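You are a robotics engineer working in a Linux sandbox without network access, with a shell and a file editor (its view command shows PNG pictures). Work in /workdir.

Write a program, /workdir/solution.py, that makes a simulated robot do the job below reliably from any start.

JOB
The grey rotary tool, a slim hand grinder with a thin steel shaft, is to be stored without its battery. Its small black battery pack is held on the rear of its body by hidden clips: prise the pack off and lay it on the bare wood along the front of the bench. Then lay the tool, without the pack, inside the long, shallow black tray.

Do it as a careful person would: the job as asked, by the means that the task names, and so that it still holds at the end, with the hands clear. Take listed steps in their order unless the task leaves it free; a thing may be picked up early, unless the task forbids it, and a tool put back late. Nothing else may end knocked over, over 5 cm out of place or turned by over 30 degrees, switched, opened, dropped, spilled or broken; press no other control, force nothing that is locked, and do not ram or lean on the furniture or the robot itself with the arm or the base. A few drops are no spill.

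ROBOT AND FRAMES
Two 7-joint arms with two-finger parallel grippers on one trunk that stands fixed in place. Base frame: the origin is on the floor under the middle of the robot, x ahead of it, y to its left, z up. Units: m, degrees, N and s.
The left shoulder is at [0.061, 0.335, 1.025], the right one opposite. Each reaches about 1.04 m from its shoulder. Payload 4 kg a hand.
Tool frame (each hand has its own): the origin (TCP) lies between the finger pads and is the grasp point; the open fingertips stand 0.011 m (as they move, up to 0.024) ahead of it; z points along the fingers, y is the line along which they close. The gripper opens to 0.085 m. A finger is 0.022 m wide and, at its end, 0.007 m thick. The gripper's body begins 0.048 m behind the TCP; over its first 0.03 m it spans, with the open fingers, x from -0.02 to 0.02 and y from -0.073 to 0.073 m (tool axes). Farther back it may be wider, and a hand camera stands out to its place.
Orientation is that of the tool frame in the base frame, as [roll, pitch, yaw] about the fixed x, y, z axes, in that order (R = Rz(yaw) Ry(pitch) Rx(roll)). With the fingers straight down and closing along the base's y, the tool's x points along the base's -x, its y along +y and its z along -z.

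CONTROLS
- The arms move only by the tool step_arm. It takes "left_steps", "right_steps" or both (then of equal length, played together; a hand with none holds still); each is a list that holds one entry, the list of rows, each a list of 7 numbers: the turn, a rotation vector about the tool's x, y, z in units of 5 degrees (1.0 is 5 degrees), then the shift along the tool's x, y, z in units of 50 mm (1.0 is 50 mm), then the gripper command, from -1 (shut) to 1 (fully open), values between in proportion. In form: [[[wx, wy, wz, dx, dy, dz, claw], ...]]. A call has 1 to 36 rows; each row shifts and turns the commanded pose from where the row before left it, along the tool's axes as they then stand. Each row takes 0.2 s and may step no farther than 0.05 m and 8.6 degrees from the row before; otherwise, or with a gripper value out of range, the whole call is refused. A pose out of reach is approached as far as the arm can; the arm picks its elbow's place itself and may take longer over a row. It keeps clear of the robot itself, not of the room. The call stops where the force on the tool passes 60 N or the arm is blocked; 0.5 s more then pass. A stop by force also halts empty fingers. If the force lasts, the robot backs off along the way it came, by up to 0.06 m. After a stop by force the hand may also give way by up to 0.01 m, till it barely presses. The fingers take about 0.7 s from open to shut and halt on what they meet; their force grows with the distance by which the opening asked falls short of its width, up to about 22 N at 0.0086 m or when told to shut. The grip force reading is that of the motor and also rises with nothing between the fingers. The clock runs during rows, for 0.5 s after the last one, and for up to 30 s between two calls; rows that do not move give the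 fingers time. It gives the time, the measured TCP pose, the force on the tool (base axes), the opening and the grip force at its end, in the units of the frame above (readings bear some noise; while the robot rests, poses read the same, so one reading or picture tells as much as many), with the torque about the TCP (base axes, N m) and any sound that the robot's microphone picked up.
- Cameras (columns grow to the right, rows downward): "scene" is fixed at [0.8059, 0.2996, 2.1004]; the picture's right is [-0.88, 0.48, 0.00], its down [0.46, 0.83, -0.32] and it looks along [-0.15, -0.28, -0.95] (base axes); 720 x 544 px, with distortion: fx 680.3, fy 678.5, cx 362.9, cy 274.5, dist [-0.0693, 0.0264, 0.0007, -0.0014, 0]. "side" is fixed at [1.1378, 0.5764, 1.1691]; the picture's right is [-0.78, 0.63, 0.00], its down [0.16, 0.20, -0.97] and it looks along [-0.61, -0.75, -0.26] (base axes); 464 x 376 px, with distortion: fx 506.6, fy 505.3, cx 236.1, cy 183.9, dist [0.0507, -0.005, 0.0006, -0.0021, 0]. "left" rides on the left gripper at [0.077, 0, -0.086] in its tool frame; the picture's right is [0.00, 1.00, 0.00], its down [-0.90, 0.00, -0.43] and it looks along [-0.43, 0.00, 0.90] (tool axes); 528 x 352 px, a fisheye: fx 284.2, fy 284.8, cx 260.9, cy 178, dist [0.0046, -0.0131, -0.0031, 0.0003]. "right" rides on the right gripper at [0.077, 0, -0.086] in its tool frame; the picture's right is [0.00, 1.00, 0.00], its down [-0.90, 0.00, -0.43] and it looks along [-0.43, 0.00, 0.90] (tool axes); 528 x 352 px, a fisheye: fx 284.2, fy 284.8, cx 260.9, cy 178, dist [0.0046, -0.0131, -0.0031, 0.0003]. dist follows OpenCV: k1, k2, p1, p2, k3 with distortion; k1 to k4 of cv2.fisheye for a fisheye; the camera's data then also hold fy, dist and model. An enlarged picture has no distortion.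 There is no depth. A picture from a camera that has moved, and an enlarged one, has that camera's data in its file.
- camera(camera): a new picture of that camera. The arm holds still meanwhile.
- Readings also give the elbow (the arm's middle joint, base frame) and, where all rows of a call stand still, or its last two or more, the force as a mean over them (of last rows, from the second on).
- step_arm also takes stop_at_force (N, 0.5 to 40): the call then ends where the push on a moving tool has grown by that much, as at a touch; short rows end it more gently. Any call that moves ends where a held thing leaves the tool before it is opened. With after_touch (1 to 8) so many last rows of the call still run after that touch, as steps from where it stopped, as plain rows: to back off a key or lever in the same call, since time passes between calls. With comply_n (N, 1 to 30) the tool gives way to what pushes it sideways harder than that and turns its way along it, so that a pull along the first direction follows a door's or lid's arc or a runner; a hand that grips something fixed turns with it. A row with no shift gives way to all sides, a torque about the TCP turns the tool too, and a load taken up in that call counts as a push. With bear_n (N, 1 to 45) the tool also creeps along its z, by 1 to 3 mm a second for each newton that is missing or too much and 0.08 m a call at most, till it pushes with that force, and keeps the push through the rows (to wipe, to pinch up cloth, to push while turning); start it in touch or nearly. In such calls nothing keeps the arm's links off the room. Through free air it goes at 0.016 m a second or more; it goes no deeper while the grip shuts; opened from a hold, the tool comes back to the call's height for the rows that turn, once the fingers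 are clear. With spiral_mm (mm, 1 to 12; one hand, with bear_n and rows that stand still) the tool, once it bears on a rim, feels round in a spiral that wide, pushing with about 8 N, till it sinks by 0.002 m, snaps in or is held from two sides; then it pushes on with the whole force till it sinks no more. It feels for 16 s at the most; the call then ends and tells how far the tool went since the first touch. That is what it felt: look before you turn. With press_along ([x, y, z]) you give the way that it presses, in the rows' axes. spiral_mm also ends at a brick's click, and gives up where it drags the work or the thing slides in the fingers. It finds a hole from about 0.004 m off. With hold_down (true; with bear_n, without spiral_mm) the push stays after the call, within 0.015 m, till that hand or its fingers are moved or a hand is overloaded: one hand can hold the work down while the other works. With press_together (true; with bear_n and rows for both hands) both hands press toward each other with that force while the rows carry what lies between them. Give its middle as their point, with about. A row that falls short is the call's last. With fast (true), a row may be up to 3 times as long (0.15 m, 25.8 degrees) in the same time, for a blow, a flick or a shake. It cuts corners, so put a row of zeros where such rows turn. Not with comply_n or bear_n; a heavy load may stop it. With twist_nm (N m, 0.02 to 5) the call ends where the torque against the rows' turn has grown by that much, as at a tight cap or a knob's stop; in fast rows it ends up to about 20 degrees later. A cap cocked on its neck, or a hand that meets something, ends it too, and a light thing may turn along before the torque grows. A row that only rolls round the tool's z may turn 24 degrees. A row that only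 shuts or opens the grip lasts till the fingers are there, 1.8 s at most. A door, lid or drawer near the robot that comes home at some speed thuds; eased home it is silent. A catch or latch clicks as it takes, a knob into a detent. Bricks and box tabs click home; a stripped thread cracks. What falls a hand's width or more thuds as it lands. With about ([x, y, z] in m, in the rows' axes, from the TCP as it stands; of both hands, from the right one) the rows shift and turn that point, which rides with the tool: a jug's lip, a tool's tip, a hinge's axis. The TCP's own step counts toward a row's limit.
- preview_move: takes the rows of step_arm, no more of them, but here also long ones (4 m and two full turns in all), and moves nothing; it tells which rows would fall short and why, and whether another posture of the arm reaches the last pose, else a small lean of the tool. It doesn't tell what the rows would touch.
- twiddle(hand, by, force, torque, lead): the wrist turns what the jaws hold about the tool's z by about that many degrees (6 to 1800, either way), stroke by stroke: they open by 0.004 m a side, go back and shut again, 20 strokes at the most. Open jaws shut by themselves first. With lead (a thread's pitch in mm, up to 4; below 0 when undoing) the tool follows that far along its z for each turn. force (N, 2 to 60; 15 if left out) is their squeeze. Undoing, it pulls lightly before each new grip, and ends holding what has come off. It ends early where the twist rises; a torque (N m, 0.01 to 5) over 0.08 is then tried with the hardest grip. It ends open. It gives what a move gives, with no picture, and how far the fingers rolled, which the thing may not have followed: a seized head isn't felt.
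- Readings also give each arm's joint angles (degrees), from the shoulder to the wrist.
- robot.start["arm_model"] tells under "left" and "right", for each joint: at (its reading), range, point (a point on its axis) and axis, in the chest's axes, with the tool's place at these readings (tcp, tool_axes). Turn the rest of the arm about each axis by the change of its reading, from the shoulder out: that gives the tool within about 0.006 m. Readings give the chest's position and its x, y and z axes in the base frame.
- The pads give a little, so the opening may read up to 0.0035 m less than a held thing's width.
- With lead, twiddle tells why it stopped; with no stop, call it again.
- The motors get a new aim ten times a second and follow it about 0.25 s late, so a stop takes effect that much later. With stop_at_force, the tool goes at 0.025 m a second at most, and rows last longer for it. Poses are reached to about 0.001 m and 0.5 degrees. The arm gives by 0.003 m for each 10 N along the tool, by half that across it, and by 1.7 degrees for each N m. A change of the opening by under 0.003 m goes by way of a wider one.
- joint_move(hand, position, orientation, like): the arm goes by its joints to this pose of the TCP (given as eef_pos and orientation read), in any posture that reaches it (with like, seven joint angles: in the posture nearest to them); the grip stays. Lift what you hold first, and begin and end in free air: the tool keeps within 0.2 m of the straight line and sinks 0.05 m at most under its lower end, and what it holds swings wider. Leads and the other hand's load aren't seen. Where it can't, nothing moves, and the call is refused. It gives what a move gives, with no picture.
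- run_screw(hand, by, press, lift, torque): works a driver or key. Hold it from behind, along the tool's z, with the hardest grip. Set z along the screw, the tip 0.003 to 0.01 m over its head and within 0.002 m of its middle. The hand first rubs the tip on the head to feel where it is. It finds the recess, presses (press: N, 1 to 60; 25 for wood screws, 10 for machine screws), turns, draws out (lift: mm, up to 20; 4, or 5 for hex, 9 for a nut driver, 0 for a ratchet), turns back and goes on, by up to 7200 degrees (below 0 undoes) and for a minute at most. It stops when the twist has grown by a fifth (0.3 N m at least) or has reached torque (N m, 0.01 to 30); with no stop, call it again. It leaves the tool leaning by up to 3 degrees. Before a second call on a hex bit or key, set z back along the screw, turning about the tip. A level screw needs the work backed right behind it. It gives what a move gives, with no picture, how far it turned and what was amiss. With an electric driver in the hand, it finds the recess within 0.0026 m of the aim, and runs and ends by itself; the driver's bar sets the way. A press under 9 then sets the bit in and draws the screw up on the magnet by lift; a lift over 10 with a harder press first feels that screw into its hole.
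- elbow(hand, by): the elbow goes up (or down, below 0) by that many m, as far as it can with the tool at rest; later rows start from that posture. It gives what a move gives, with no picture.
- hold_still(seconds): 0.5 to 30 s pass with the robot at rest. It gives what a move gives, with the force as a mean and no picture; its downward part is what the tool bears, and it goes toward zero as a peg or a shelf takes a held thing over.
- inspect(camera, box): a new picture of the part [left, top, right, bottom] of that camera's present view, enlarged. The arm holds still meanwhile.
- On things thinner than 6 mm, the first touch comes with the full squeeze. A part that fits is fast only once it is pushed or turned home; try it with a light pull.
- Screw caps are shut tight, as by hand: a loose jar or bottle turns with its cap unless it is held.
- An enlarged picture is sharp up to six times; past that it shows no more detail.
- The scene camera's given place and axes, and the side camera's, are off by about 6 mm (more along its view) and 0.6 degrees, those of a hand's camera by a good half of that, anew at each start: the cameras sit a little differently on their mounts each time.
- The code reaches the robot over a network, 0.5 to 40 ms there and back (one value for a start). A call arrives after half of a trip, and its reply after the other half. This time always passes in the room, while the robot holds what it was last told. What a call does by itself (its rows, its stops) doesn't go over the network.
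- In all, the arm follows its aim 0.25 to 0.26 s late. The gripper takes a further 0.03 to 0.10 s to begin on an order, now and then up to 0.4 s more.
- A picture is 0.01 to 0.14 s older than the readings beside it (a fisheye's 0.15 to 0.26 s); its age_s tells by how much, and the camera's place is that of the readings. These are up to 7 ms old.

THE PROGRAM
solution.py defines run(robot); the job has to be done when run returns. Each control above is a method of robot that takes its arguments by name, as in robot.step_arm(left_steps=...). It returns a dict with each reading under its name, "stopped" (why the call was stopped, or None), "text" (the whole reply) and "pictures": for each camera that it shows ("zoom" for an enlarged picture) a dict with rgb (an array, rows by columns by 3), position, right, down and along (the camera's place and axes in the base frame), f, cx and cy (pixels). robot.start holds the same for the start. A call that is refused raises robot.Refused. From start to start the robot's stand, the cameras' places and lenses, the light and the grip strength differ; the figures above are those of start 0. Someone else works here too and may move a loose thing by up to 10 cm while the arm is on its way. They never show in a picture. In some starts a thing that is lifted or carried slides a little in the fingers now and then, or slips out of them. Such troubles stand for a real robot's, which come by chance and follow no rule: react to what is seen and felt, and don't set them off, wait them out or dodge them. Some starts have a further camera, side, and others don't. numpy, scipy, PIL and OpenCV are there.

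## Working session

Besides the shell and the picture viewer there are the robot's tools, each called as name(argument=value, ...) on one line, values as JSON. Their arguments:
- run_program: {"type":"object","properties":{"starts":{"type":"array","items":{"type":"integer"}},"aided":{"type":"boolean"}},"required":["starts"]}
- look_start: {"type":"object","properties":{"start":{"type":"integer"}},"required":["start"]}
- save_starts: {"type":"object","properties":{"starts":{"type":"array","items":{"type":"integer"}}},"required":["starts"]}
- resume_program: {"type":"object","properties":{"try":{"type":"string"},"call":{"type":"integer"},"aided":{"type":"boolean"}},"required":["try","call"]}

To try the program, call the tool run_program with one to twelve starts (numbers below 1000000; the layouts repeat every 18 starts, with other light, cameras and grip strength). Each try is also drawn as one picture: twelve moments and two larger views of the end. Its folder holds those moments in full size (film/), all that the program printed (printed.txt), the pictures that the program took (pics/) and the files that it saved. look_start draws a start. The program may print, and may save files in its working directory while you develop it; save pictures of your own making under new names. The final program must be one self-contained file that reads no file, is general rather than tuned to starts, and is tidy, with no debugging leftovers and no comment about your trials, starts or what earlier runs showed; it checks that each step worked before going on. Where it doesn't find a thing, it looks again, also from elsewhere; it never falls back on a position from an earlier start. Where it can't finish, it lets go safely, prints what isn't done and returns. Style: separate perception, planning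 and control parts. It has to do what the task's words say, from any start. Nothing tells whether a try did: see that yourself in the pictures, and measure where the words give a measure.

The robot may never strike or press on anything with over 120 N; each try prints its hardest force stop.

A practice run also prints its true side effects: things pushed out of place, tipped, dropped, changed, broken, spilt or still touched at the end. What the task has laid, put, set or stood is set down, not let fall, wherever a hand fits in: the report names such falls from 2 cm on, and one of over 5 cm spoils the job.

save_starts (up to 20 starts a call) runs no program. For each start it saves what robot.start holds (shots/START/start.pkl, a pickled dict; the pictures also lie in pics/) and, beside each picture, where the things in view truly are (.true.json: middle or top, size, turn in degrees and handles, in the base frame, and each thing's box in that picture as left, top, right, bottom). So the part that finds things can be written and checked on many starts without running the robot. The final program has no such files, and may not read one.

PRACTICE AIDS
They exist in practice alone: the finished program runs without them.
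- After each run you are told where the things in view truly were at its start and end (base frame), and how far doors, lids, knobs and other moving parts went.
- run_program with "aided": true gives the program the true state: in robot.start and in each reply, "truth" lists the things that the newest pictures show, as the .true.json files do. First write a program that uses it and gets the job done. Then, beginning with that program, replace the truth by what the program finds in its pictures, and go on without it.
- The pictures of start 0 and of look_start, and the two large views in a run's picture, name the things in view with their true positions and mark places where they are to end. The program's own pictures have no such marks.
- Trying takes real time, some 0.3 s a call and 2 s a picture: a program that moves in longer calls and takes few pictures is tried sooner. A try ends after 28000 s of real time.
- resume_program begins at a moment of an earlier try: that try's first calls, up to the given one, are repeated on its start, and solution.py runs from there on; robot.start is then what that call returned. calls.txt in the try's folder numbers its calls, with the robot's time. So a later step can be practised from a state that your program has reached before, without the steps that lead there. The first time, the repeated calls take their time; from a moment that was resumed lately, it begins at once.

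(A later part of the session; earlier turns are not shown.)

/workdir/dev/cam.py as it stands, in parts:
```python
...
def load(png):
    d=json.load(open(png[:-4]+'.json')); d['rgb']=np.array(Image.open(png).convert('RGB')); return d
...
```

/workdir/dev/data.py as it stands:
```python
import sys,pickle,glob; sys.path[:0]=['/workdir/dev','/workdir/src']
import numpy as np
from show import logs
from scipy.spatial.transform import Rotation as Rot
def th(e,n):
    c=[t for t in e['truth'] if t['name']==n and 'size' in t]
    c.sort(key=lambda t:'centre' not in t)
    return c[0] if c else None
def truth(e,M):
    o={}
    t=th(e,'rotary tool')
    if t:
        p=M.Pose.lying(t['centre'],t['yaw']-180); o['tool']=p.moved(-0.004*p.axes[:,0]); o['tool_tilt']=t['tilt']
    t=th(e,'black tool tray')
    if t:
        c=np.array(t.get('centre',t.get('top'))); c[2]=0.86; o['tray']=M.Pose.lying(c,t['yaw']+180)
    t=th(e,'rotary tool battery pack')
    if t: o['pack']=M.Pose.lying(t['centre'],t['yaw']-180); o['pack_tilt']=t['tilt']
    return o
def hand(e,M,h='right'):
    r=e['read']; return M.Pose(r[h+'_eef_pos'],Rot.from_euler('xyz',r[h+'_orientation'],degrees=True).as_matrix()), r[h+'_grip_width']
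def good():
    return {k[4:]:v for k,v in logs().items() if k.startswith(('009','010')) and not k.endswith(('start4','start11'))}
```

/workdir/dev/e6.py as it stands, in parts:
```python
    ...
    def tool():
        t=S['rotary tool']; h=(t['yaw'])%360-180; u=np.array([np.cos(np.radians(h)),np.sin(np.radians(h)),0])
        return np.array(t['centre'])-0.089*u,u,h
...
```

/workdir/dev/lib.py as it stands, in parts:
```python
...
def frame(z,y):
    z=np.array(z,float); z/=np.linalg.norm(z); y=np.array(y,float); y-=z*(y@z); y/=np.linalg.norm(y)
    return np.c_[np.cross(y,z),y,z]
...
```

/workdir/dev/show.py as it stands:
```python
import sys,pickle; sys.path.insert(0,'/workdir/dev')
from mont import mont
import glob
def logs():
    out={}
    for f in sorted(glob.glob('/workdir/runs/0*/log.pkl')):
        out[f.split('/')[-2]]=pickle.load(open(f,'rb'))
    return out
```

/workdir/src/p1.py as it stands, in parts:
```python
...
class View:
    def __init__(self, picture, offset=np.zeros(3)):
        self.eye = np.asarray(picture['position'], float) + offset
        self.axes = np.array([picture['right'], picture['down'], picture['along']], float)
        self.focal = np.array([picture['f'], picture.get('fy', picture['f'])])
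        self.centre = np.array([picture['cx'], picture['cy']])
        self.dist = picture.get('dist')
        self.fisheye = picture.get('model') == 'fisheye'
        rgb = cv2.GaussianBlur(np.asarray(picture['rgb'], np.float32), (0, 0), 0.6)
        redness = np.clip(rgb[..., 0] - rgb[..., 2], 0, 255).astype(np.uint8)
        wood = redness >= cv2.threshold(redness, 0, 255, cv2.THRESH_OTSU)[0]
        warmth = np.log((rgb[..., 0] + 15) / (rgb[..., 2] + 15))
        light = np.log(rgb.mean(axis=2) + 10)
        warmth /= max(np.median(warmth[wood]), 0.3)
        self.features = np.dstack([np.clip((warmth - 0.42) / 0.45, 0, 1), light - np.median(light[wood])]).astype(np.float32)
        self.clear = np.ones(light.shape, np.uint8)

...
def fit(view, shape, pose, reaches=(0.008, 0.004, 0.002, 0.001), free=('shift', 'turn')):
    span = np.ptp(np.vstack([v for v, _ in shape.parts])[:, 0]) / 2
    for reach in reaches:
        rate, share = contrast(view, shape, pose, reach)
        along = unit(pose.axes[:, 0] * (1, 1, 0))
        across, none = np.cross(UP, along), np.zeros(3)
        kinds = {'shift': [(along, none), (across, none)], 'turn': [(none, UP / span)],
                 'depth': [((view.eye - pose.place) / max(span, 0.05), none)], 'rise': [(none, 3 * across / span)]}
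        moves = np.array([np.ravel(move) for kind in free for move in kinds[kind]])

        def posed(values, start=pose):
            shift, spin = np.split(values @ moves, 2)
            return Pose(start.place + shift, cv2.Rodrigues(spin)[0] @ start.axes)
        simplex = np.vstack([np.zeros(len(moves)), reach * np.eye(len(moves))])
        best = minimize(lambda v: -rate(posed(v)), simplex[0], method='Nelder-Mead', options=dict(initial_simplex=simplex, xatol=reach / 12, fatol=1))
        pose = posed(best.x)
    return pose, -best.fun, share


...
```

View /tmp/a.png

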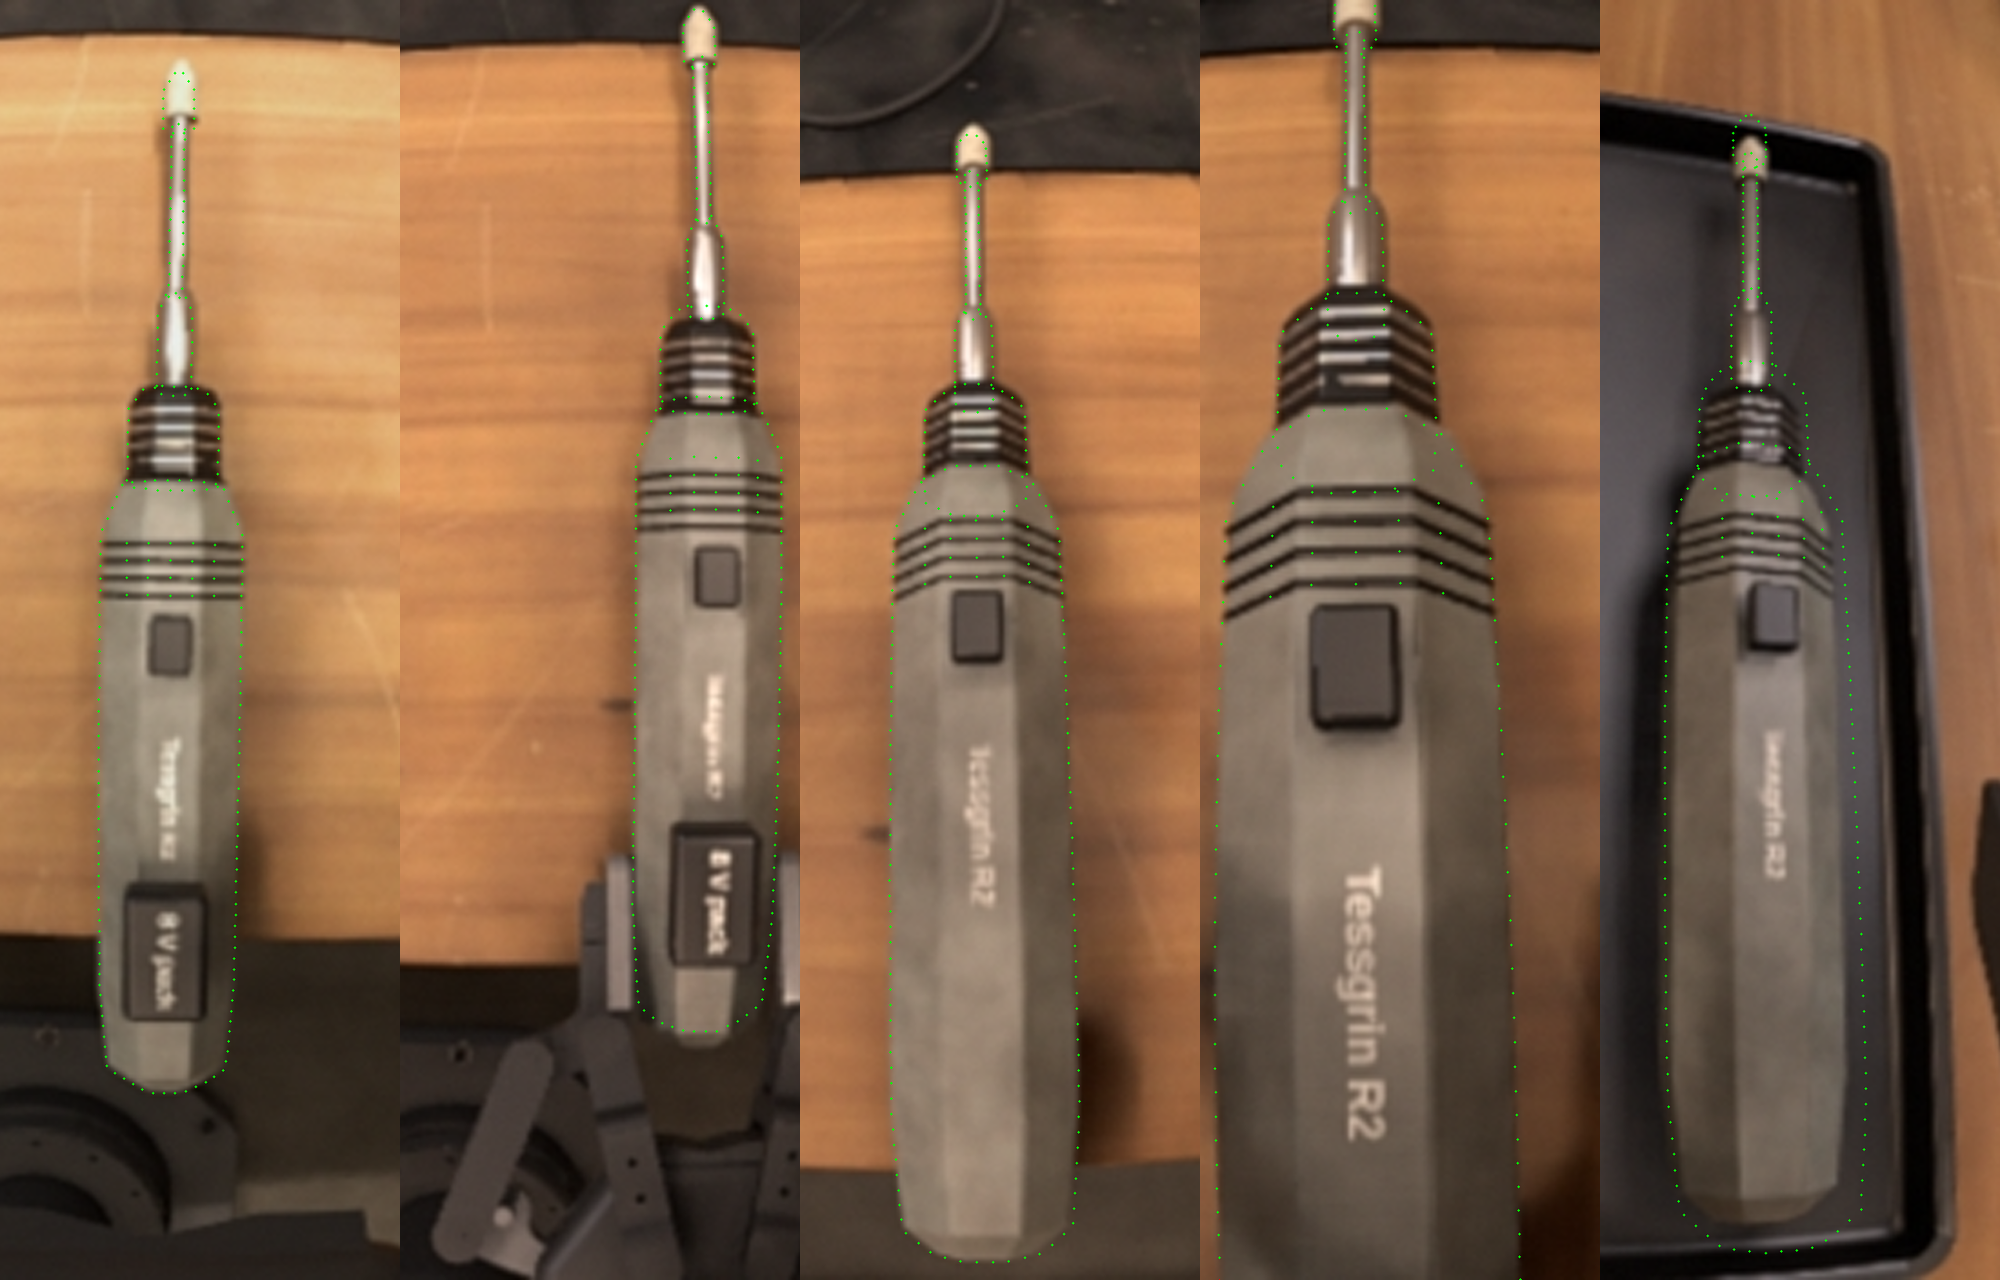

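```bash
cd /workdir && cat > src/a_base.py <<'E'
"""Take the battery pack off the rotary tool, lay it on the bare wood, and lay the tool in the tray.

One hand holds the tool's rear down on the bench while the other prises the pack off. Every step
begins with a look and ends with a check; after a setback the hands let go and the scene is read anew.
Lengths are in metres and angles in degrees, in the robot's base frame, unless a name says otherwise.
"""
from dataclasses import dataclass, replace
from itertools import product

import cv2
import numpy as np
from scipy.optimize import minimize
from scipy.spatial import ConvexHull
from scipy.spatial.transform import Rotation
from scipy.stats import siegelslopes

# ------------------------------------------------------------------------------------------ geometry

UP = np.array([0.0, 0.0, 1.0])


def unit(vectors):
    vectors = np.asarray(vectors, float)
    return vectors / (np.linalg.norm(vectors, axis=-1, keepdims=True) + 1e-12)


def rotation(vector):
    return cv2.Rodrigues(np.asarray(vector, float))[0]


def turn(axis, degrees):
    return rotation(np.eye(3)['xyz'.index(axis)] * np.radians(degrees))


def wrap(degrees, period=360.0):
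    return (degrees + period / 2) % period - period / 2


class Pose:
    """A frame: its origin, and its axes as the columns of a matrix."""

    def __init__(self, place, axes=np.eye(3)):
        self.place = np.array(place, float)
        self.axes = np.array(axes, float)

    @classmethod
    def lying(cls, place, heading, rise=0.0):
        return cls(place, turn('z', heading) @ turn('y', -rise))

    @property
    def heading(self):
        return np.degrees(np.arctan2(self.axes[1, 0], self.axes[0, 0]))

    @property
    def rise(self):
        return np.degrees(np.arcsin(np.clip(self.axes[2, 0], -1, 1)))

    def apply(self, points):
        return np.asarray(points, float) @ self.axes.T + self.place

    def local(self, points):
        return (np.asarray(points, float) - self.place) @ self.axes

    def inverse(self):
        return Pose(self.local(np.zeros(3)), self.axes.T)

    def __matmul__(self, other):
        return Pose(self.apply(other.place), self.axes @ other.axes)

    def moved(self, shift):
        return Pose(self.place + shift, self.axes)

    def turn_to(self, other):
        return Rotation.from_matrix(self.axes.T @ other.axes).as_rotvec()

    def toward(self, other, share):
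        return Pose(self.place + share * (other.place - self.place),
                    self.axes @ rotation(share * self.turn_to(other)))

    def near(self, other, distance, degrees):
        return (np.linalg.norm(self.place - other.place) < distance
                and np.linalg.norm(self.turn_to(other)) < np.radians(degrees))


# ------------------------------------------------------------------------- shapes of things and hands

BRIGHT, DARK, PLAIN = 1, -1, 0


class Solid:
    """A convex part. Its tone says whether it is brighter or darker than what surrounds it off the wood."""

    def __init__(self, corners_mm, tone=PLAIN):
        self.corners = np.array(corners_mm, float) / 1000
        self.planes = ConvexHull(self.corners).equations
        self.tone = tone

    def hides(self, points, eye):
        height = points @ self.planes[:, :3].T + self.planes[:, 3] + 2e-4
        slope = (eye - points) @ self.planes[:, :3].T + 1e-12
        crossing = -height / slope
        enter = np.where(slope < 0, crossing, 0).max(axis=1)
        leave = np.where(slope > 0, crossing, 1).min(axis=1)
        return enter < leave

    def outline(self, eye, spacing):
        """Points along the silhouette as seen from the eye, and their outward normals."""
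        rays = self.corners - eye
        flat = rays[:, :2] * (rays[:, 2].mean() / rays[:, 2:])
        order = cv2.convexHull(flat.astype(np.float32), returnPoints=False)[:, 0]
        order = np.append(order, order[0])
        arc = np.append(0, np.cumsum(np.linalg.norm(np.diff(flat[order], axis=0), axis=1)))
        at = np.arange(spacing / 2, arc[-1], spacing)
        k = np.searchsorted(arc, at) - 1
        side = self.corners[order[k + 1]] - self.corners[order[k]]
        points = self.corners[order[k]] + side * ((at - arc[k]) / (arc[k + 1] - arc[k]))[:, None]
        normals = unit(np.cross(side, points - eye))
        outward = np.sum(normals * (points - self.corners.mean(axis=0)), axis=1)
        return points, normals * np.sign(outward)[:, None]


def block(xs, ys, zs, tone=PLAIN):
    return Solid(list(product(xs, ys, zs)), tone)


def spindle(profile, tone):
    """An eight-sided part along x, from pairs of position and radius in mm."""
    angles = np.radians(22.5 + 45 * np.arange(8))
    return Solid([(x, r * np.cos(a) / 0.924, r * np.sin(a) / 0.924) for x, r in profile for a in angles], tone)


def slab(size, corner, tone=PLAIN):
    """A box about the origin with rounded upright edges, from its size in mm."""
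    length, width, height = np.array(size) / 2
    return Solid([(sx * (length - corner + corner * np.cos(a)), sy * (width - corner + corner * np.sin(a)), sz * height)
                  for sx, sy, sz in product((-1, 1), repeat=3) for a in np.radians([0, 30, 60, 90])], tone)


class Shape:
    """A thing made of convex parts, with the spacing at which its outline is sampled."""

    def __init__(self, parts, spacing):
        self.parts, self.spacing = parts, spacing
        self.size = np.ptp(np.vstack([part.corners for part in parts]), axis=0)

    def edges(self, eye, reach):
        """Pairs of points just inside and outside of the visible edges, with their tones and weights."""
        pairs, tones, weights = [], [], []
        for part in self.parts:
            points, normals = part.outline(eye, self.spacing)
            shown = np.ones(len(points), bool)
            for other in self.parts:
                if other is not part:
                    shown &= ~other.hides(points, eye)
            points, normals = points[shown], normals[shown]
            inward = min(reach, np.ptp(part.corners, axis=0)[:2].min() / 2)
            pairs.append(np.stack([points - inward * normals, points + reach * normals]))
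            tones.append(np.full(len(points), part.tone))
            weights.append(1 + (min(self.size[0] / self.size[1], 3) - 1) * (1 - normals[:, 1] ** 2))
        return np.concatenate(pairs, axis=1), np.concatenate(tones), np.concatenate(weights)


# The tool's frame has its origin on the axis at the centre of mass, and x toward the tip.
TOOL_BODY = [(-85, 10), (-79.5, 15.5), (-57, 17), (57, 17), (69.5, 12)]
TOOL_COLLET = [(69.5, 11), (88, 11), (93, 7.5)]
TOOL_CHUCK = [(93, 4.3), (113, 4.3), (118, 2.5)]
TOOL_SHAFT = [(118, 1.7), (166, 1.7)]
TOOL_STONE = [(166, 4), (177, 4), (183.5, 0.5)]
TOOL_SWITCH = block((24, 38), (-5, 5), (17, 23), DARK)
TOOL = Shape([spindle(TOOL_BODY, BRIGHT), spindle(TOOL_COLLET, DARK), spindle(TOOL_CHUCK, BRIGHT),
              spindle(TOOL_SHAFT, BRIGHT), spindle(TOOL_STONE, BRIGHT), TOOL_SWITCH], 0.003)
TOOL_PROFILE = np.array(TOOL_BODY + TOOL_COLLET + TOOL_CHUCK + TOOL_SHAFT + TOOL_STONE) / 1000
TOOL_REAR, TOOL_TIP, TOOL_RADIUS = TOOL_PROFILE[0, 0], TOOL_PROFILE[-1, 0], 0.017
TOOL_MIDDLE = np.array([(TOOL_REAR + TOOL_TIP) / 2, 0, 0])

SEAT = Pose((-0.040, 0, 0.024))
SEATED_PACK = Shape([slab((32, 20, 14), 2, DARK)], 0.0015)
LOOSE_PACKS = [Shape([slab(size, 2)], 0.0015) for size in ((32, 20, 14), (32, 14, 20), (20, 14, 32))]

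TRAY = Shape([slab((301, 102, 18), 8)], 0.004)
TRAY_INSIDE = np.array([0.146, 0.046])
TRAY_FLOOR = 0.003


def fingertip_reach(opening):
    """How far the fingertips stand ahead of the grasp point."""
    return float(np.interp(opening, (0, 0.034, 0.05, 0.068, 0.085), (0.024, 0.023, 0.0205, 0.0165, 0.011)))


def hand_parts(opening):
    """The pads, the links behind them, the palm and the camera, in the hand's frame."""
    gap, tip = 500 * opening, 1000 * fingertip_reach(opening)
    parts = [block((-38, 38), (-38, 38), (-170, -48)), block((38, 98), (-14, 14), (-118, -82)),
             block((38, 78), (-45, 45), (-168, -135)), block((-54, -38), (-17, 17), (-122, -82))]
    for side in (-1, 1):
        knuckle = [(x, side * y, z) for x in (-19, 19)
                   for y, z in ((gap, tip - 38), (gap + 30, tip - 42), (70, -72), (10, -72))]
        parts += [block((-11, 11), (side * gap, side * (gap + 7.5)), (tip - 38, tip)),
                  block((-9, 9), (side * gap, side * (gap + 13)), (tip - 38, tip - 6)), Solid(knuckle)]
    return parts


def open_fingertips(opening):
    rim = [(-11, -3), (-11, 9), (-6, 10.5), (0, 11), (6, 10.5), (11, 9), (11, -3)]
    return [Solid([(x, side * (500 * opening + y), z) for x, z in rim for y in (0, 7.5)]) for side in (-1, 1)]


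@dataclass
class Thing:
    shape: Shape
    pose: Pose


@dataclass
class Bench:
    """The bench top: a frame on its front edge with x pointing inward, and the depth of the bare wood."""
    frame: Pose
    depth: float

    @property
    def top(self):
        return self.frame.place[2]


@dataclass
class Scene:
    """What is known of the room. The pack is None while it sits on the tool or hasn't been found."""
    bench: Bench
    tray: Thing
    tool: Thing = None
    pack: Thing = None


E
cat > src/b_perception.py <<'E'
# ---------------------------------------------------------------------------------------- perception

class View:
    """A picture with its camera. Colours are measured against the wood's, whatever the light."""

    def __init__(self, picture, offset=np.zeros(3), hiders=()):
        self.eye = np.asarray(picture['position'], float) + offset
        self.axes = np.array([picture['right'], picture['down'], picture['along']], float)
        self.focal = np.array([picture['f'], picture.get('fy', picture['f'])])
        self.centre = np.array([picture['cx'], picture['cy']])
        self.dist = picture.get('dist')
        self.fisheye = picture.get('model') == 'fisheye'
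        rgb = cv2.GaussianBlur(np.asarray(picture['rgb'], np.float32), (0, 0), 0.6)
        redness = np.clip(rgb[..., 0] - rgb[..., 2], 0, 255).astype(np.uint8)
        wood = redness >= cv2.threshold(redness, 0, 255, cv2.THRESH_OTSU)[0]
        warmth = np.log((rgb[..., 0] + 15) / (rgb[..., 2] + 15))
        warmth /= max(np.median(warmth[wood]), 0.3)
        light = np.log(rgb.mean(axis=2) + 10)
        light -= np.median(light[wood])
        self.features = np.dstack([np.clip((warmth - 0.42) / 0.45, 0, 1), light, warmth]).astype(np.float32)
        self.open = np.ones(light.shape, np.uint8)
        for parts, pose in hiders:
            for part in parts:
                self.blank(pose.apply(part.corners))

    def project(self, points):
        x, y, z = np.moveaxis((np.asarray(points, float) - self.eye) @ self.axes.T, -1, 0)
        k = self.dist
        if self.fisheye:
            radius = np.hypot(x, y) + 1e-12
            angle = np.arctan2(radius, z)
            square = np.minimum(angle * angle, 2.0)
            scale = angle * (1 + square * (k[0] + square * (k[1] + square * (k[2] + square * k[3])))) / radius
            a, b = x * scale, y * scale
        else:
            a, b = x / np.maximum(z, 1e-3), y / np.maximum(z, 1e-3)
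            if k is not None:
                square = np.minimum(a * a + b * b, 1.0)
                scale = 1 + square * (k[0] + square * (k[1] + square * k[4]))
                cross = np.clip(2 * a * b, -1, 1)
                a, b = (a * scale + k[2] * cross + k[3] * (square + 2 * np.minimum(a * a, 1)),
                        b * scale + k[3] * cross + k[2] * (square + 2 * np.minimum(b * b, 1)))
        return np.clip(np.stack([a, b], axis=-1) * self.focal + self.centre, -9999, 9999).astype(np.float32)

    def blank(self, corners):
        """Leave out the pixels that a convex part covers."""
        between = (corners[:, None] + corners[None]).reshape(-1, 3) / 2
        ahead = between[(between - self.eye) @ self.axes[2] > 0.01]
        if len(ahead) > 2:
            cv2.fillConvexPoly(self.open, cv2.convexHull(np.round(self.project(ahead)).astype(np.int32)), 0)

    def sample(self, image, grid):
        return cv2.remap(image, self.project(grid), None, cv2.INTER_LINEAR, borderMode=cv2.BORDER_REPLICATE)

    def sees(self, grid):
        return cv2.remap(self.open, self.project(grid), None, cv2.INTER_NEAREST, borderValue=0) > 0

    def pixel_size(self, point):
        return np.linalg.norm(point - self.eye) / self.focal[0]

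    def from_above(self, frame, xs, ys):
        """The features on a grid in the frame's plane, where that grid is seen, and its points."""
        grid = frame.apply(np.stack(np.broadcast_arrays(xs[:, None], ys[None], 0.0), axis=-1))
        return self.sample(self.features, grid), self.sees(grid), grid


def edge_rating(view, shape, pose, reach):
    """A function that rates, up to 1, how plainly the shape's edges show at poses near this one."""
    pixel = view.pixel_size(pose.place)
    reach = max(reach, 1.3 * pixel)
    image = cv2.GaussianBlur(view.features, (0, 0), 0.45 * reach / pixel) if reach > 2 * pixel else view.features
    pairs, tones, weights = shape.edges(pose.local(view.eye), reach)
    seen = view.sees(pose.apply(pairs)).all(axis=0)
    if not seen.any():
        return lambda at: 0.0
    weights = weights[seen] / max(weights[seen].sum(), 0.5 * weights.sum())
    pairs, tones = pairs[:, seen], tones[seen]

    def rate(at):
        inside, outside = view.sample(image, at.apply(pairs))
        wood, light, warmth = (outside - inside).T
        shade = -tones * light / 0.7 - (tones == BRIGHT) * (1 - inside[:, 0]) * warmth / 0.3
        return float(weights @ np.tanh(1.3 * np.maximum(wood, shade)))
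    return rate


COARSE, FINE = (0.008, 0.004), (0.002, 0.001)


def fit(view, shape, pose, reaches=COARSE + FINE, free=('shift', 'turn')):
    """Move the pose till the shape's edges match the picture's; returns it with its rating."""
    span, none, rating = shape.size.max() / 2, np.zeros(3), 0.0
    for reach in reaches:
        rate = edge_rating(view, shape, pose, reach)
        along = unit(pose.axes[:, 0] * (1, 1, 0))
        across = np.cross(UP, along)
        kinds = {'shift': [(along, none), (across, none)], 'turn': [(none, UP / span)],
                 'depth': [((view.eye - pose.place) / span, none)], 'rise': [(none, 3 * across / span)]}
        moves = np.array([np.ravel(move) for kind in free for move in kinds[kind]])

        def posed(values, start=pose, moves=moves):
            step = values @ moves
            return Pose(start.place + step[:3], rotation(step[3:]) @ start.axes)

        simplex = np.vstack([np.zeros(len(moves)), reach * np.eye(len(moves))])
        best = minimize(lambda values: -rate(posed(values)), simplex[0], method='Nelder-Mead',
                        options={'initial_simplex': simplex, 'xatol': reach / 10, 'fatol': 1})
        pose, rating = posed(best.x), -best.fun
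    return pose, rating


def blobs(image, seen, grid, size, rim, count):
    """The best places and headings for a bar of this size that stands out of a map from its rim."""
    cell = np.linalg.norm(grid[1, 0] - grid[0, 0])
    base = np.degrees(np.arctan2(*(grid[1, 0] - grid[0, 0])[1::-1]))
    steps = np.arange(-int((size[0] / 2 + rim) / cell) - 2, int((size[0] / 2 + rim) / cell) + 3) * cell
    offsets = np.stack(np.broadcast_arrays(steps[:, None], steps[None], 0.0), axis=-1)
    signed = ((image - 0.5) * seen).astype(np.float32)
    headings, responses = np.arange(0, 180, 7.5), []
    for heading in headings:
        beyond = (np.abs(offsets @ turn('z', heading))[..., :2] - np.array(size[:2]) / 2).max(axis=-1)
        inner, outer = beyond < 0, (beyond > 0.3 * rim) & (beyond < rim)
        kernel = inner / inner.sum() - outer / outer.sum()
        responses.append(cv2.filter2D(signed, -1, kernel, borderType=cv2.BORDER_CONSTANT))
    best, which = np.max(responses, axis=0), np.argmax(responses, axis=0)
    found = []
    for _ in range(count):
        cell_index = np.unravel_index(np.argmax(best), best.shape)
        if best[cell_index] < 0.15:
            break
        found.append((best[cell_index], Pose.lying(grid[cell_index], base + headings[which[cell_index]])))
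        best[np.linalg.norm(grid - grid[cell_index], axis=-1) < size[0] / 3] = 0
    return found


def bench_map(view, bench, height, cell):
    """The bare wood and its borders from above, at this height over the bench."""
    return view.from_above(bench.frame.moved(height * UP), np.arange(-0.12, bench.depth + 0.15, cell),
                           np.arange(-0.8, 0.8, cell))


def find_tray_at_any_height(view):
    """The tray on a surface of unknown height: its known size tells how far away it is."""
    guesses = []
    for height in np.arange(0.5, view.eye[2] - 0.15, 0.05):
        features, seen, grid = view.from_above(Pose(height * UP), np.arange(0.3, 1.2, 0.008), np.arange(-0.8, 0.8, 0.008))
        guesses += blobs(1 - features[..., 0], seen, grid, TRAY.size, 0.03, 1)
    guesses.sort(key=lambda guess: -guess[0])
    fits = [fit(view, TRAY, pose, (0.016,) + COARSE + FINE, ('shift', 'turn', 'depth')) for _, pose in guesses[:2]]
    return best_thing(TRAY, fits, 0.5)


def best_thing(shape, fits, least):
    pose, rating = max(fits, key=lambda result: result[1], default=(None, 0))
    RATINGS.append(rating)
    return Thing(shape, pose) if rating > least else None


RATINGS = []


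def find_bench(view, top):
    """The front edge of the wood, and how far the wood reaches from there."""
    xs, ys = np.arange(0.3, 1.3, 0.002), np.arange(-0.7, 0.7, 0.01)
    features, seen, _ = view.from_above(Pose(top * UP), xs, ys)
    wood = cv2.morphologyEx(((features[..., 0] > 0.5) & seen).astype(np.uint8), cv2.MORPH_OPEN, np.ones((9, 3), np.uint8))
    runs = []
    for column, y in enumerate(ys):
        changes = np.flatnonzero(np.diff(wood[:, column]))
        if len(changes) > 1 and changes[0] > 3 and seen[changes[0] - 3, column]:
            runs.append((y, xs[changes[0]], xs[changes[1]]))
    if len(runs) < 12:
        return None
    y, front, back = np.array(runs).T
    slope, offset = siegelslopes(front, y)
    on_edge = np.abs(front - slope * y - offset) < 0.005
    depths = (back - front)[on_edge & (back - front > 0.15)]
    if on_edge.mean() < 0.5 or len(depths) < 5:
        return None
    return Bench(Pose.lying((offset, 0, top), -np.degrees(np.arctan(slope))), float(np.median(depths)))


def find_tray(view, scene):
    features, seen, grid = bench_map(view, scene.bench, TRAY.size[2] / 2, 0.006)
    known = scene.tray.pose
    guesses = [pose for _, pose in blobs(1 - features[..., 0], seen, grid, TRAY.size, 0.03, 2)]
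    guesses.append(known.moved((grid[0, 0, 2] - known.place[2]) * UP))
    return best_thing(TRAY, [fit(view, TRAY, pose) for pose in guesses], 0.45)


def resting(tool, scene):
    """The tool's pose, at this place and heading, when it rests on the wood, the tray's floor or its rim."""
    xs = np.arange(TOOL_REAR, TOOL_TIP, 0.003)
    level = Pose.lying(tool.place, tool.heading)
    beyond = (np.abs(scene.tray.pose.local(level.apply(xs[:, None] * (1, 0, 0))))[:, :2] - TRAY_INSIDE).max(axis=1)
    ground = np.select([beyond < 0, beyond < 0.006], [TRAY_FLOOR, TRAY.size[2]], 0.0)
    needed = scene.bench.top + ground + np.interp(xs, *TOOL_PROFILE.T)
    slopes = np.linspace(-0.3, 0.3, 241)
    heights = (needed[None] - slopes[:, None] * xs[None]).max(axis=1)
    lowest = np.argmin(heights)
    return Pose.lying((*tool.place[:2], heights[lowest]), tool.heading, np.degrees(np.arctan(slopes[lowest])))


def find_tool(view, scene):
    features, seen, grid = bench_map(view, scene.bench, 1.4 * TOOL_RADIUS, 0.004)
    grey = (1 - features[..., 0]) * np.clip((features[..., 1] + 0.8) / 0.5, 0, 1)
    guesses = [pose @ Pose((0, 0, 0), turn('z', flip)) @ Pose((0.008, 0, 0))
               for _, pose in blobs(grey, seen, grid, (0.15, 0.03), 0.016, 3) for flip in (0, 180)]
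    if scene.tool:
        guesses.append(scene.tool.pose)
    rough = sorted((fit(view, TOOL, resting(pose, scene), COARSE) for pose in guesses), key=lambda result: -result[1])
    fits = []
    for pose, _ in rough[:2]:
        pose, _ = fit(view, TOOL, resting(pose, scene), (COARSE[1], FINE[0]))
        fits.append(fit(view, TOOL, resting(pose, scene), FINE))
    return best_thing(TOOL, fits, 0.35)


def find_seated_pack(view, tool):
    """The pack where it sits on the tool, or None if its seat is bare."""
    pose, rating = fit(view, SEATED_PACK, tool.pose @ SEAT, (0.003, 0.0015))
    RATINGS.append(rating)
    return Thing(SEATED_PACK, pose) if rating > 0.3 and pose.near(tool.pose @ SEAT, 0.012, 25) else None


def find_loose_pack(view, scene):
    """The pack on the wood, on whichever of its faces it lies."""
    features, seen, grid = bench_map(view, scene.bench, 0.01, 0.002)
    dark = (1 - features[..., 0]) * np.clip(-features[..., 1] / 0.6, 0, 1)
    inboard = scene.bench.frame.local(grid)[..., 0]
    seen &= (inboard > 0.004) & (inboard < scene.bench.depth - 0.004)
    seen &= (np.abs(scene.tray.pose.local(grid)) - TRAY.size / 2)[..., :2].max(axis=-1) > 0.004
    fits = []
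    for _, guess in blobs(dark, seen, grid, (0.032, 0.02), 0.012, 3):
        for shape, quarter in product(LOOSE_PACKS, (0, 90)):
            start = Pose.lying((*guess.place[:2], scene.bench.top + shape.size[2] / 2), guess.heading + quarter)
            pose, rating = fit(view, shape, start, (0.004, 0.002, 0.001))
            if np.median(view.sample(view.features, pose.apply(shape.edges(pose.local(view.eye), 0.003)[0][:1]))[..., 1]) < -0.5:
                fits.append((rating, Thing(shape, pose)))
    rating, pack = max(fits, key=lambda result: result[0], default=(0, None))
    RATINGS.append(rating)
    return pack if rating > 0.4 else None


def camera_offset(picture, hand, opening):
    """How far the hand's camera sits from its stated place, in the hand's frame, judged by the fingertips."""
    view, tips = View(picture), open_fingertips(opening)
    pose, _ = fit(view, Shape(tips, 0.001), hand, (0.004, 0.002, 0.001, 0.0005), ('shift', 'depth'))
    ratings = [edge_rating(view, Shape([tip], 0.001), pose, 0.001)(pose) for tip in tips]
    RATINGS.append(min(ratings))
    offset = -hand.local(pose.place)
    return offset if min(ratings) > 0.2 and np.linalg.norm(offset) < 0.016 else None


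E
cat src/a_base.py src/b_perception.py > src/p2.py
cat > dev/t5.py <<'E'
from data import *
import p2 as M, time, json
np.set_printoptions(precision=0,suppress=True,floatmode='fixed',sign=' ')
for i in range(18):
    s=pickle.load(open(f'/workdir/shots/{i}/start.pkl','rb'))
    tr=json.load(open(glob.glob(f'/workdir/shots/{i}/pics/*scene.true.json')[0]))
    T=truth({'truth':tr['things'] if isinstance(tr,dict) else tr},M)
    out='%2d'%i
    for cam in ('scene','side'):
        if cam not in s['pictures']: continue
        t=time.time(); v=M.View(s['pictures'][cam]); M.RATINGS.clear()
        tray=M.find_tray_at_any_height(v)
        if not tray: out+=' | %s no tray %.2f'%(cam,M.RATINGS[0]); continue
        b=M.find_bench(v,tray.pose.place[2]-0.009)
        if not b: out+=' | no bench'; continue
        sc=M.Scene(b,tray); tool=M.find_tool(v,sc)
        out+=' | %s top %.3f edge %.0f hd %.1f dep %.3f'%(cam,b.top,1000*(b.frame.place[0]-T['tool'].place[0]+0.052),b.frame.heading,b.depth)
        if tool:
            pk=M.find_seated_pack(v,tool); lp=M.find_loose_pack(v,sc)
            out+=' tool %s %.0f pk %s %s'%(1000*(tool.pose.place-T['tool'].place)[:2],M.wrap(tool.pose.heading-T['tool'].heading),pk is not None,lp is not None)
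        out+=' r '+' '.join('%.2f'%r for r in M.RATINGS)+' %.1fs'%(time.time()-t)
    print(out)
E
cd dev && python t5.py
```

```text
 0 | scene top 0.880 edge -12 hd 0.0 dep 0.256 tool [-11.   2.] 0 pk True False r 0.75 0.64 0.79 0.22 4.0s | side top 0.836 edge -33 hd 0.6 dep 0.230 r 0.55 0.32 1.6s
 1 | scene top 0.872 edge -6 hd 0.0 dep 0.256 tool [-4. -1.] 0 pk True False r 0.71 0.62 0.72 0.37 4.3s | side top 0.841 edge -6 hd 0.0 dep 0.274 tool [  1. -53.] 1 pk True False r 0.68 0.63 0.84 0.36 4.3s
 2 | scene top 0.870 edge -7 hd 0.3 dep 0.258 tool [-4. 18.] 0 pk True False r 0.78 0.63 0.70 0.39 5.0s | side top 0.857 edge -16 hd -0.4 dep 0.238 tool [-14. -19.] 1 pk True False r 0.53 0.55 0.77 0.32 3.7s
 3 | scene top 0.869 edge -6 hd -0.3 dep 0.262 tool [-1. -2.] -0 pk True False r 0.73 0.61 0.81 0.34 4.8s | side top 0.859 edge -8 hd 0.5 dep 0.244 tool [-1. -2.] 0 pk True True r 0.52 0.60 0.33 0.48 4.6s
 4 | scene top 0.869 edge -14 hd -0.3 dep 0.258 tool [-12.   5.] -0 pk True True r 0.74 0.67 0.72 0.45 5.1s | side top 0.859 edge -28 hd -0.2 dep 0.241 tool [-23. -20.] 0 pk True False r 0.52 0.59 0.83 0.32 4.3s
 5 | scene top 0.865 edge 4 hd 0.3 dep 0.258 tool [ 6. -6.] 0 pk True False r 0.75 0.62 0.77 0.37 5.4s | side top 0.848 edge -28 hd 0.0 dep 0.230 tool [-22. -36.] 2 pk True False r 0.51 0.53 0.79 0.31 4.2s
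 6 | scene top 0.859 edge 2 hd 0.4 dep 0.231 tool [  4.  10.] 0 pk True False r 0.76 0.64 0.75 0.38 5.4s | side top 0.858 edge -4 hd -0.5 dep 0.258 tool [-61. 441.] 89 pk False False r 0.52 0.65 0.28 0.33 4.3s
 7 | scene top 0.876 edge 1 hd -0.1 dep 0.256 tool [ 2. -4.] -0 pk True False r 0.75 0.63 0.75 0.36 5.1s | side top 0.805 edge -89 hd 0.1 dep 0.292 tool [ -49. -146.] 23 pk False True r 0.54 0.36 0.20 0.44 4.3s
 8 | scene top 0.871 edge -2 hd 0.0 dep 0.236 tool [-1. -5.] 0 pk True False r 0.74 0.67 0.78 0.20 5.4s | side top 0.804 edge -68 hd 0.0 dep 0.282 tool [-37.  76.] 0 pk True True r 0.66 0.50 0.30 0.46 3.8s
 9 | scene top 0.862 edge 5 hd 0.6 dep 0.256 tool [ 8. -2.] 1 pk True False r 0.74 0.63 0.67 0.38 5.2s | side top 0.854 edge 1 hd -0.5 dep 0.254 tool [ 1.  1.] -1 pk True False r 0.54 0.62 0.60 0.37 3.3s
10 | scene top 0.871 edge -12 hd -0.1 dep 0.260 tool [-10.  -7.] 0 pk True False r 0.74 0.66 0.75 0.18 3.5s | side top 0.836 edge -23 hd 0.3 dep 0.220 r 0.74 0.31 1.4s
11 | scene top 0.872 edge 4 hd 0.2 dep 0.258 tool [ 7.  0.] 0 pk True False r 0.72 0.67 0.59 0.39 4.3s | side top 0.827 edge -17 hd 0.3 dep 0.276 tool [-6. 54.] -0 pk True True r 0.64 0.54 0.70 0.42 4.3s
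12 | scene top 0.872 edge -8 hd 0.0 dep 0.234 tool [-7. 10.] -0 pk True False r 0.74 0.65 0.75 0.38 5.0s | side top 0.851 edge -8 hd 0.0 dep 0.254 tool [-6. -9.] -0 pk True False r 0.55 0.63 0.63 0.18 4.3s
13 | scene top 0.876 edge -2 hd 0.0 dep 0.256 tool [-1. -0.] 0 pk True False r 0.74 0.67 0.76 0.32 4.6s | side top 0.847 edge -4 hd 0.3 dep 0.270 r 0.61 0.32 2.5s
14 | scene top 0.877 edge -5 hd -0.4 dep 0.260 tool [-0. -0.] -0 pk True False r 0.77 0.63 0.80 0.22 5.1s | side top 0.843 edge -4 hd 0.0 dep 0.274 r 0.64 0.31 2.3s
15 | scene top 0.879 edge -7 hd -0.7 dep 0.256 tool [-7.  4.] -0 pk True False r 0.74 0.69 0.77 0.31 5.4s | side top 0.815 edge -56 hd -0.4 dep 0.284 tool [ -47. -110.] -1 pk True False r 0.70 0.63 0.85 0.34 4.3s
16 | scene top 0.887 edge 1 hd -0.3 dep 0.256 tool [  1.  13.] -0 pk True False r 0.73 0.61 0.75 0.38 3.7s | side top 0.824 edge -48 hd 0.3 dep 0.280 tool [-17.  35.] 1 pk False False r 0.64 0.42 0.29 0.36 3.1s
17 | scene top 0.859 edge 3 hd -0.5 dep 0.254 tool [ 2. -5.] -1 pk True False r 0.73 0.65 0.67 0.40 3.7s | side top 0.832 edge -36 hd 0.7 dep 0.172 tool [-5. 44.] 0 pk False False r 0.73 0.39 0.61 0.35 3.0s
```

```bash
cd /workdir/dev && cat > t6.py <<'E'
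from data import *
import p2 as M, time, json, sys
np.set_printoptions(precision=0,suppress=True,floatmode='fixed',sign=' ')
G=good()
stats={}
for k,l in G.items():
    e=[e for e in l if e['tag']=='survey'][0]; H,w=hand(e,M)
    M.RATINGS.clear(); off=M.camera_offset(e['pic'],H,w)
    T0=truth(l[0],M)
    bench=M.Bench(M.Pose((T0['tool'].place[0]-0.052,0,0.86)),0.25)
    print(k,'off',off*1000,'%.2f'%M.RATINGS[0])
    last={}
    for e in l:
        T=truth(e,M); last.update(T)
        if e['cam']=='right':
            H,w=hand(e,M); v=M.View(e['pic'],H.axes@off,[(M.hand_parts(w),H)])
        else: v=M.View(e['pic'])
        sc=M.Scene(bench,M.Thing(M.TRAY,last['tray']))
        def rec(n,x,true,t,period=360):
            r=M.RATINGS[-1]
            if x is None: stats.setdefault((n,e['tag'],e['cam']),[]).append((k,None,r,t,n in T))
            else: stats.setdefault((n,e['tag'],e['cam']),[]).append((k,np.r_[1000*(x.pose.place-true.place),M.wrap(x.pose.heading-true.heading,period)],r,t,n in T))
        tool=None
        if e['tag'] in ('survey','hold open','held','before pick','prepick','pick open','released','end'):
            t=time.time(); tool=M.find_tool(v,sc); rec('tool',tool,last['tool'],time.time()-t)
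            if tool:
                t=time.time(); p=M.find_seated_pack(v,tool); rec('seat',p,last['pack'],time.time()-t)
        if e['tag'] in ('pack laid','before pick','prepick','end'):
            sc.tool=tool
            t=time.time(); p=M.find_loose_pack(v,sc); rec('pack',p,last['pack'],time.time()-t,90)
        if e['tag'] in ('survey','hover','released','end'):
            sc.tray=M.Thing(M.TRAY,last['tray'].moved([0.02,-0.02,0.009]))
            t=time.time(); p=M.find_tray(v,sc); rec('tray',p,last['tray'].moved([0,0,0.009]),time.time()-t,180)
pickle.dump(stats,open('/tmp/stats.pkl','wb'))
for key in sorted(stats):
    S=stats[key]; E=np.array([s[1] for s in S if s[1] is not None])
    print(key,'n',len(S),'found',len(E),'t %.1f'%np.mean([s[3] for s in S]),'r %.2f..%.2f'%(min(s[2] for s in S),max(s[2] for s in S)),end=' ')
    if len(E):
        np.set_printoptions(precision=1); m=np.median(E,0); print('med',m,'mad',1.5*np.median(abs(E-m),0),end=' '); np.set_printoptions(precision=0)
    lim=20 if key[2]=='scene' else 5
    print([(s[0][5:],None if s[1] is None else s[1].round().astype(int).tolist(),round(s[2],2)) for s in S if (s[1] is None and key[0]!='seat') or (s[1] is not None and abs(s[1]).max()>lim)])
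E
python t6.py
```

```text
start0 off [ 2.  1.  3.] 0.26
start1 off [ 2.  4. -2.] 0.23
start10 off [ 0.  0.  5.] 0.27
start2 off [-2.  3. -2.] 0.25
start3 off [-0.  2.  2.] 0.26
start5 off [-1. -1.  6.] 0.24
start6 off [-0.  2.  4.] 0.25
start7 off [ 1.  4.  2.] 0.28
start8 off [-3.  0.  5.] 0.28
start9 off [-7.  0.  2.] 0.26
('pack', 'before pick', 'scene') n 10 found 10 t 1.2 r 0.44..0.59 med [ 76.5 -96.7   3.0   5.5] mad [ 52.0  92.7   6.8  18.6] [('0', [82, -158, 0, -36], np.float64(0.56)), ('1', [109, -57, 9, -8], np.float64(0.51)), ('10', [76, -160, 0, 25], np.float64(0.59)), ('3', [8, -194, 9, 15], np.float64(0.47)), ('5', [135, -216, -3, 3], np.float64(0.5)), ('6', [114, -41, 9, -7], np.float64(0.48)), ('7', [59, -115, 0, 17], np.float64(0.58)), ('8', [77, -79, 9, 8], np.float64(0.49))]
('pack', 'end', 'scene') n 10 found 7 t 1.3 r 0.36..0.60 med [ 1.7 -0.8  3.0  3.6] mad [ 18.7  10.7   0.0   3.7] [('10', None, np.float64(0.38)), ('2', [15, 652, 3, 9], np.float64(0.42)), ('3', [43, 203, 9, 21], np.float64(0.42)), ('5', None, np.float64(0.36)), ('6', [96, 199, 9, -36], np.float64(0.42)), ('9', None, np.float64(0.39))]
('pack', 'pack laid', 'right') n 10 found 8 t 1.2 r 0.31..0.57 med [ 5.0  1.1  9.0 -3.6] mad [ 0.7  1.1  0.0  5.3] [('0', [5, -1, 9, -8], np.float64(0.53)), ('1', [5, 3, 9, -2], np.float64(0.54)), ('10', [9, 0, 9, 1], np.float64(0.55)), ('2', [5, 0, 9, -8], np.float64(0.57)), ('3', None, np.float64(0.34)), ('5', None, np.float64(0.31)), ('6', [5, 2, 9, -7], np.float64(0.56)), ('7', [5, 2, 9, -4], np.float64(0.55)), ('8', [4, 2, 9, -3], np.float64(0.53)), ('9', [7, 1, 9, 1], np.float64(0.51))]
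('pack', 'prepick', 'right') n 13 found 3 t 1.4 r 0.00..0.52 med [-0.3  4.5  0.0 -0.9] mad [  0.2  14.3   4.5  39.4] [('0', None, 0), ('1', None, np.float64(0.35)), ('10', None, np.float64(0.33)), ('2', None, np.float64(0.33)), ('3', None, 0), ('3', None, np.float64(0.36)), ('5', [15, -5, -3, -37], np.float64(0.42)), ('6', None, np.float64(0.34)), ('7', None, np.float64(0.34)), ('7', [0, 128, 3, 25], np.float64(0.42)), ('8', None, np.float64(0.34)), ('9', None, np.float64(0.32))]
('seat', 'before pick', 'scene') n 10 found 0 t 0.0 r 0.21..0.26 []
('seat', 'end', 'scene') n 10 found 0 t 0.0 r 0.04..0.23 []
('seat', 'held', 'right') n 10 found 10 t 0.0 r 0.40..0.76 med [ 1.5  0.6  0.0  0.0] mad [ 0.9  1.3  0.0  1.1] [('0', [1, 2, 0, -17], np.float64(0.4)), ('6', [2, 3, 0, -17], np.float64(0.42))]
('seat', 'hold open', 'right') n 10 found 10 t 0.0 r 0.43..0.71 med [ 0.7 -0.2  0.0  0.5] mad [ 0.4  0.3  0.0  0.3] [('8', [8, -6, 0, 8], np.float64(0.43))]
('seat', 'pick open', 'right') n 9 found 1 t 0.0 r 0.00..0.38 med [ 29.1 201.7  34.0 -10.4] mad [ 0.0  0.0  0.0  0.0] [('8', [29, 202, 34, -10], np.float64(0.38))]
('seat', 'prepick', 'right') n 13 found 2 t 0.0 r 0.00..0.46 med [-5.2 64.6 34.0 45.4] mad [  8.3  38.0   0.0  33.9] [('0', [-11, 39, 34, 68], np.float64(0.46)), ('7', [0, 90, 34, 23], np.float64(0.33))]
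('seat', 'released', 'right') n 8 found 0 t 0.0 r 0.00..0.29 []
('seat', 'survey', 'right') n 10 found 10 t 0.0 r 0.50..0.77 med [ 1.6 -0.0  0.0  0.2] mad [ 0.9  1.4  0.0  1.3] []
('tool', 'before pick', 'scene') n 10 found 10 t 0.6 r 0.64..0.72 med [-1.2 -5.3  0.0  0.3] mad [ 5.8  5.1  0.0  0.6] []
('tool', 'end', 'scene') n 10 found 10 t 0.6 r 0.66..0.82 med [-0.9 -5.0 -0.9  0.0] mad [ 6.7  3.0  0.2  0.7] []
('tool', 'held', 'right') n 10 found 10 t 0.5 r 0.63..0.67 med [ 0.8  0.6  0.0  0.1] mad [ 0.7  0.6  0.0  0.4] []
('tool', 'hold open', 'right') n 10 found 10 t 0.5 r 0.68..0.74 med [ 1.1  0.2  0.0 -0.0] mad [ 0.2  0.3  0.0  0.3] []
('tool', 'pick open', 'right') n 10 found 9 t 0.7 r 0.34..0.71 med [ 1.4  0.3  0.0  0.3] mad [ 1.0  0.6  0.0  0.5] [('2', None, np.float64(0.34))]
('tool', 'prepick', 'right') n 13 found 13 t 0.6 r 0.46..0.72 med [ 1.8  0.6  0.0  0.2] mad [ 1.2  1.5  0.0  0.4] [('7', [-7, 22, 0, -7], np.float64(0.64))]
('tool', 'released', 'right') n 10 found 8 t 0.6 r 0.27..0.68 med [-0.4  2.3 -1.0  0.4] mad [ 1.4  2.8  0.0  0.9] [('5', None, np.float64(0.29)), ('6', [-8, 325, 4, 86], np.float64(0.36)), ('7', [-42, 83, -1, 179], np.float64(0.39)), ('8', [184, 380, 0, 119], np.float64(0.39)), ('9', None, np.float64(0.27))]
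('tool', 'survey', 'right') n 10 found 10 t 0.5 r 0.68..0.73 med [ 2.4  0.2  0.0 -0.3] mad [ 1.4  1.5  0.0  0.5] [('1', [5, 3, 0, -1], np.float64(0.71))]
('tray', 'end', 'scene') n 10 found 10 t 0.3 r 0.58..0.75 med [-1.4 -5.4  0.0  0.1] mad [ 7.0  3.1  0.0  0.3] []
('tray', 'hover', 'right') n 10 found 10 t 0.3 r 0.50..0.70 med [ 1.0  0.3  0.0 -0.3] mad [ 1.9  3.5  0.0  0.4] [('5', [188, -441, 0, 0], np.float64(0.67)), ('6', [14, 1, 0, -2], np.float64(0.5)), ('9', [188, -441, 0, 0], np.float64(0.68))]
('tray', 'hover', 'scene') n 10 found 9 t 0.3 r 0.41..0.76 med [ 2.0 -4.2  0.0  0.3] mad [ 6.3  7.6  0.0  0.4] [('1', None, np.float64(0.41)), ('7', [189, -477, 0, 0], np.float64(0.48))]
('tray', 'released', 'right') n 10 found 10 t 0.3 r 0.47..0.70 med [-0.2  0.9  0.0  0.1] mad [ 1.2  3.5  0.0  0.4] [('5', [1, 7, 0, 0], np.float64(0.7)), ('9', [2, 6, 0, 0], np.float64(0.7))]
('tray', 'survey', 'right') n 10 found 10 t 0.3 r 0.62..0.78 med [ 5.1  6.9  0.0 -0.4] mad [ 4.1  2.7  0.0  0.5] [('0', [6, 5, 0, -1], np.float64(0.74)), ('1', [10, 8, 0, -1], np.float64(0.62)), ('2', [8, 7, 0, -1], np.float64(0.72)), ('3', [1, 7, 0, 0], np.float64(0.73)), ('5', [6, 9, 0, -1], np.float64(0.65)), ('6', [4, 9, 0, 0], np.float64(0.74)), ('7', [1, 7, 0, 0], np.float64(0.63)), ('8', [8, 5, 0, -1], np.float64(0.74)), ('9', [3, 5, 0, 0], np.float64(0.71))]
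```

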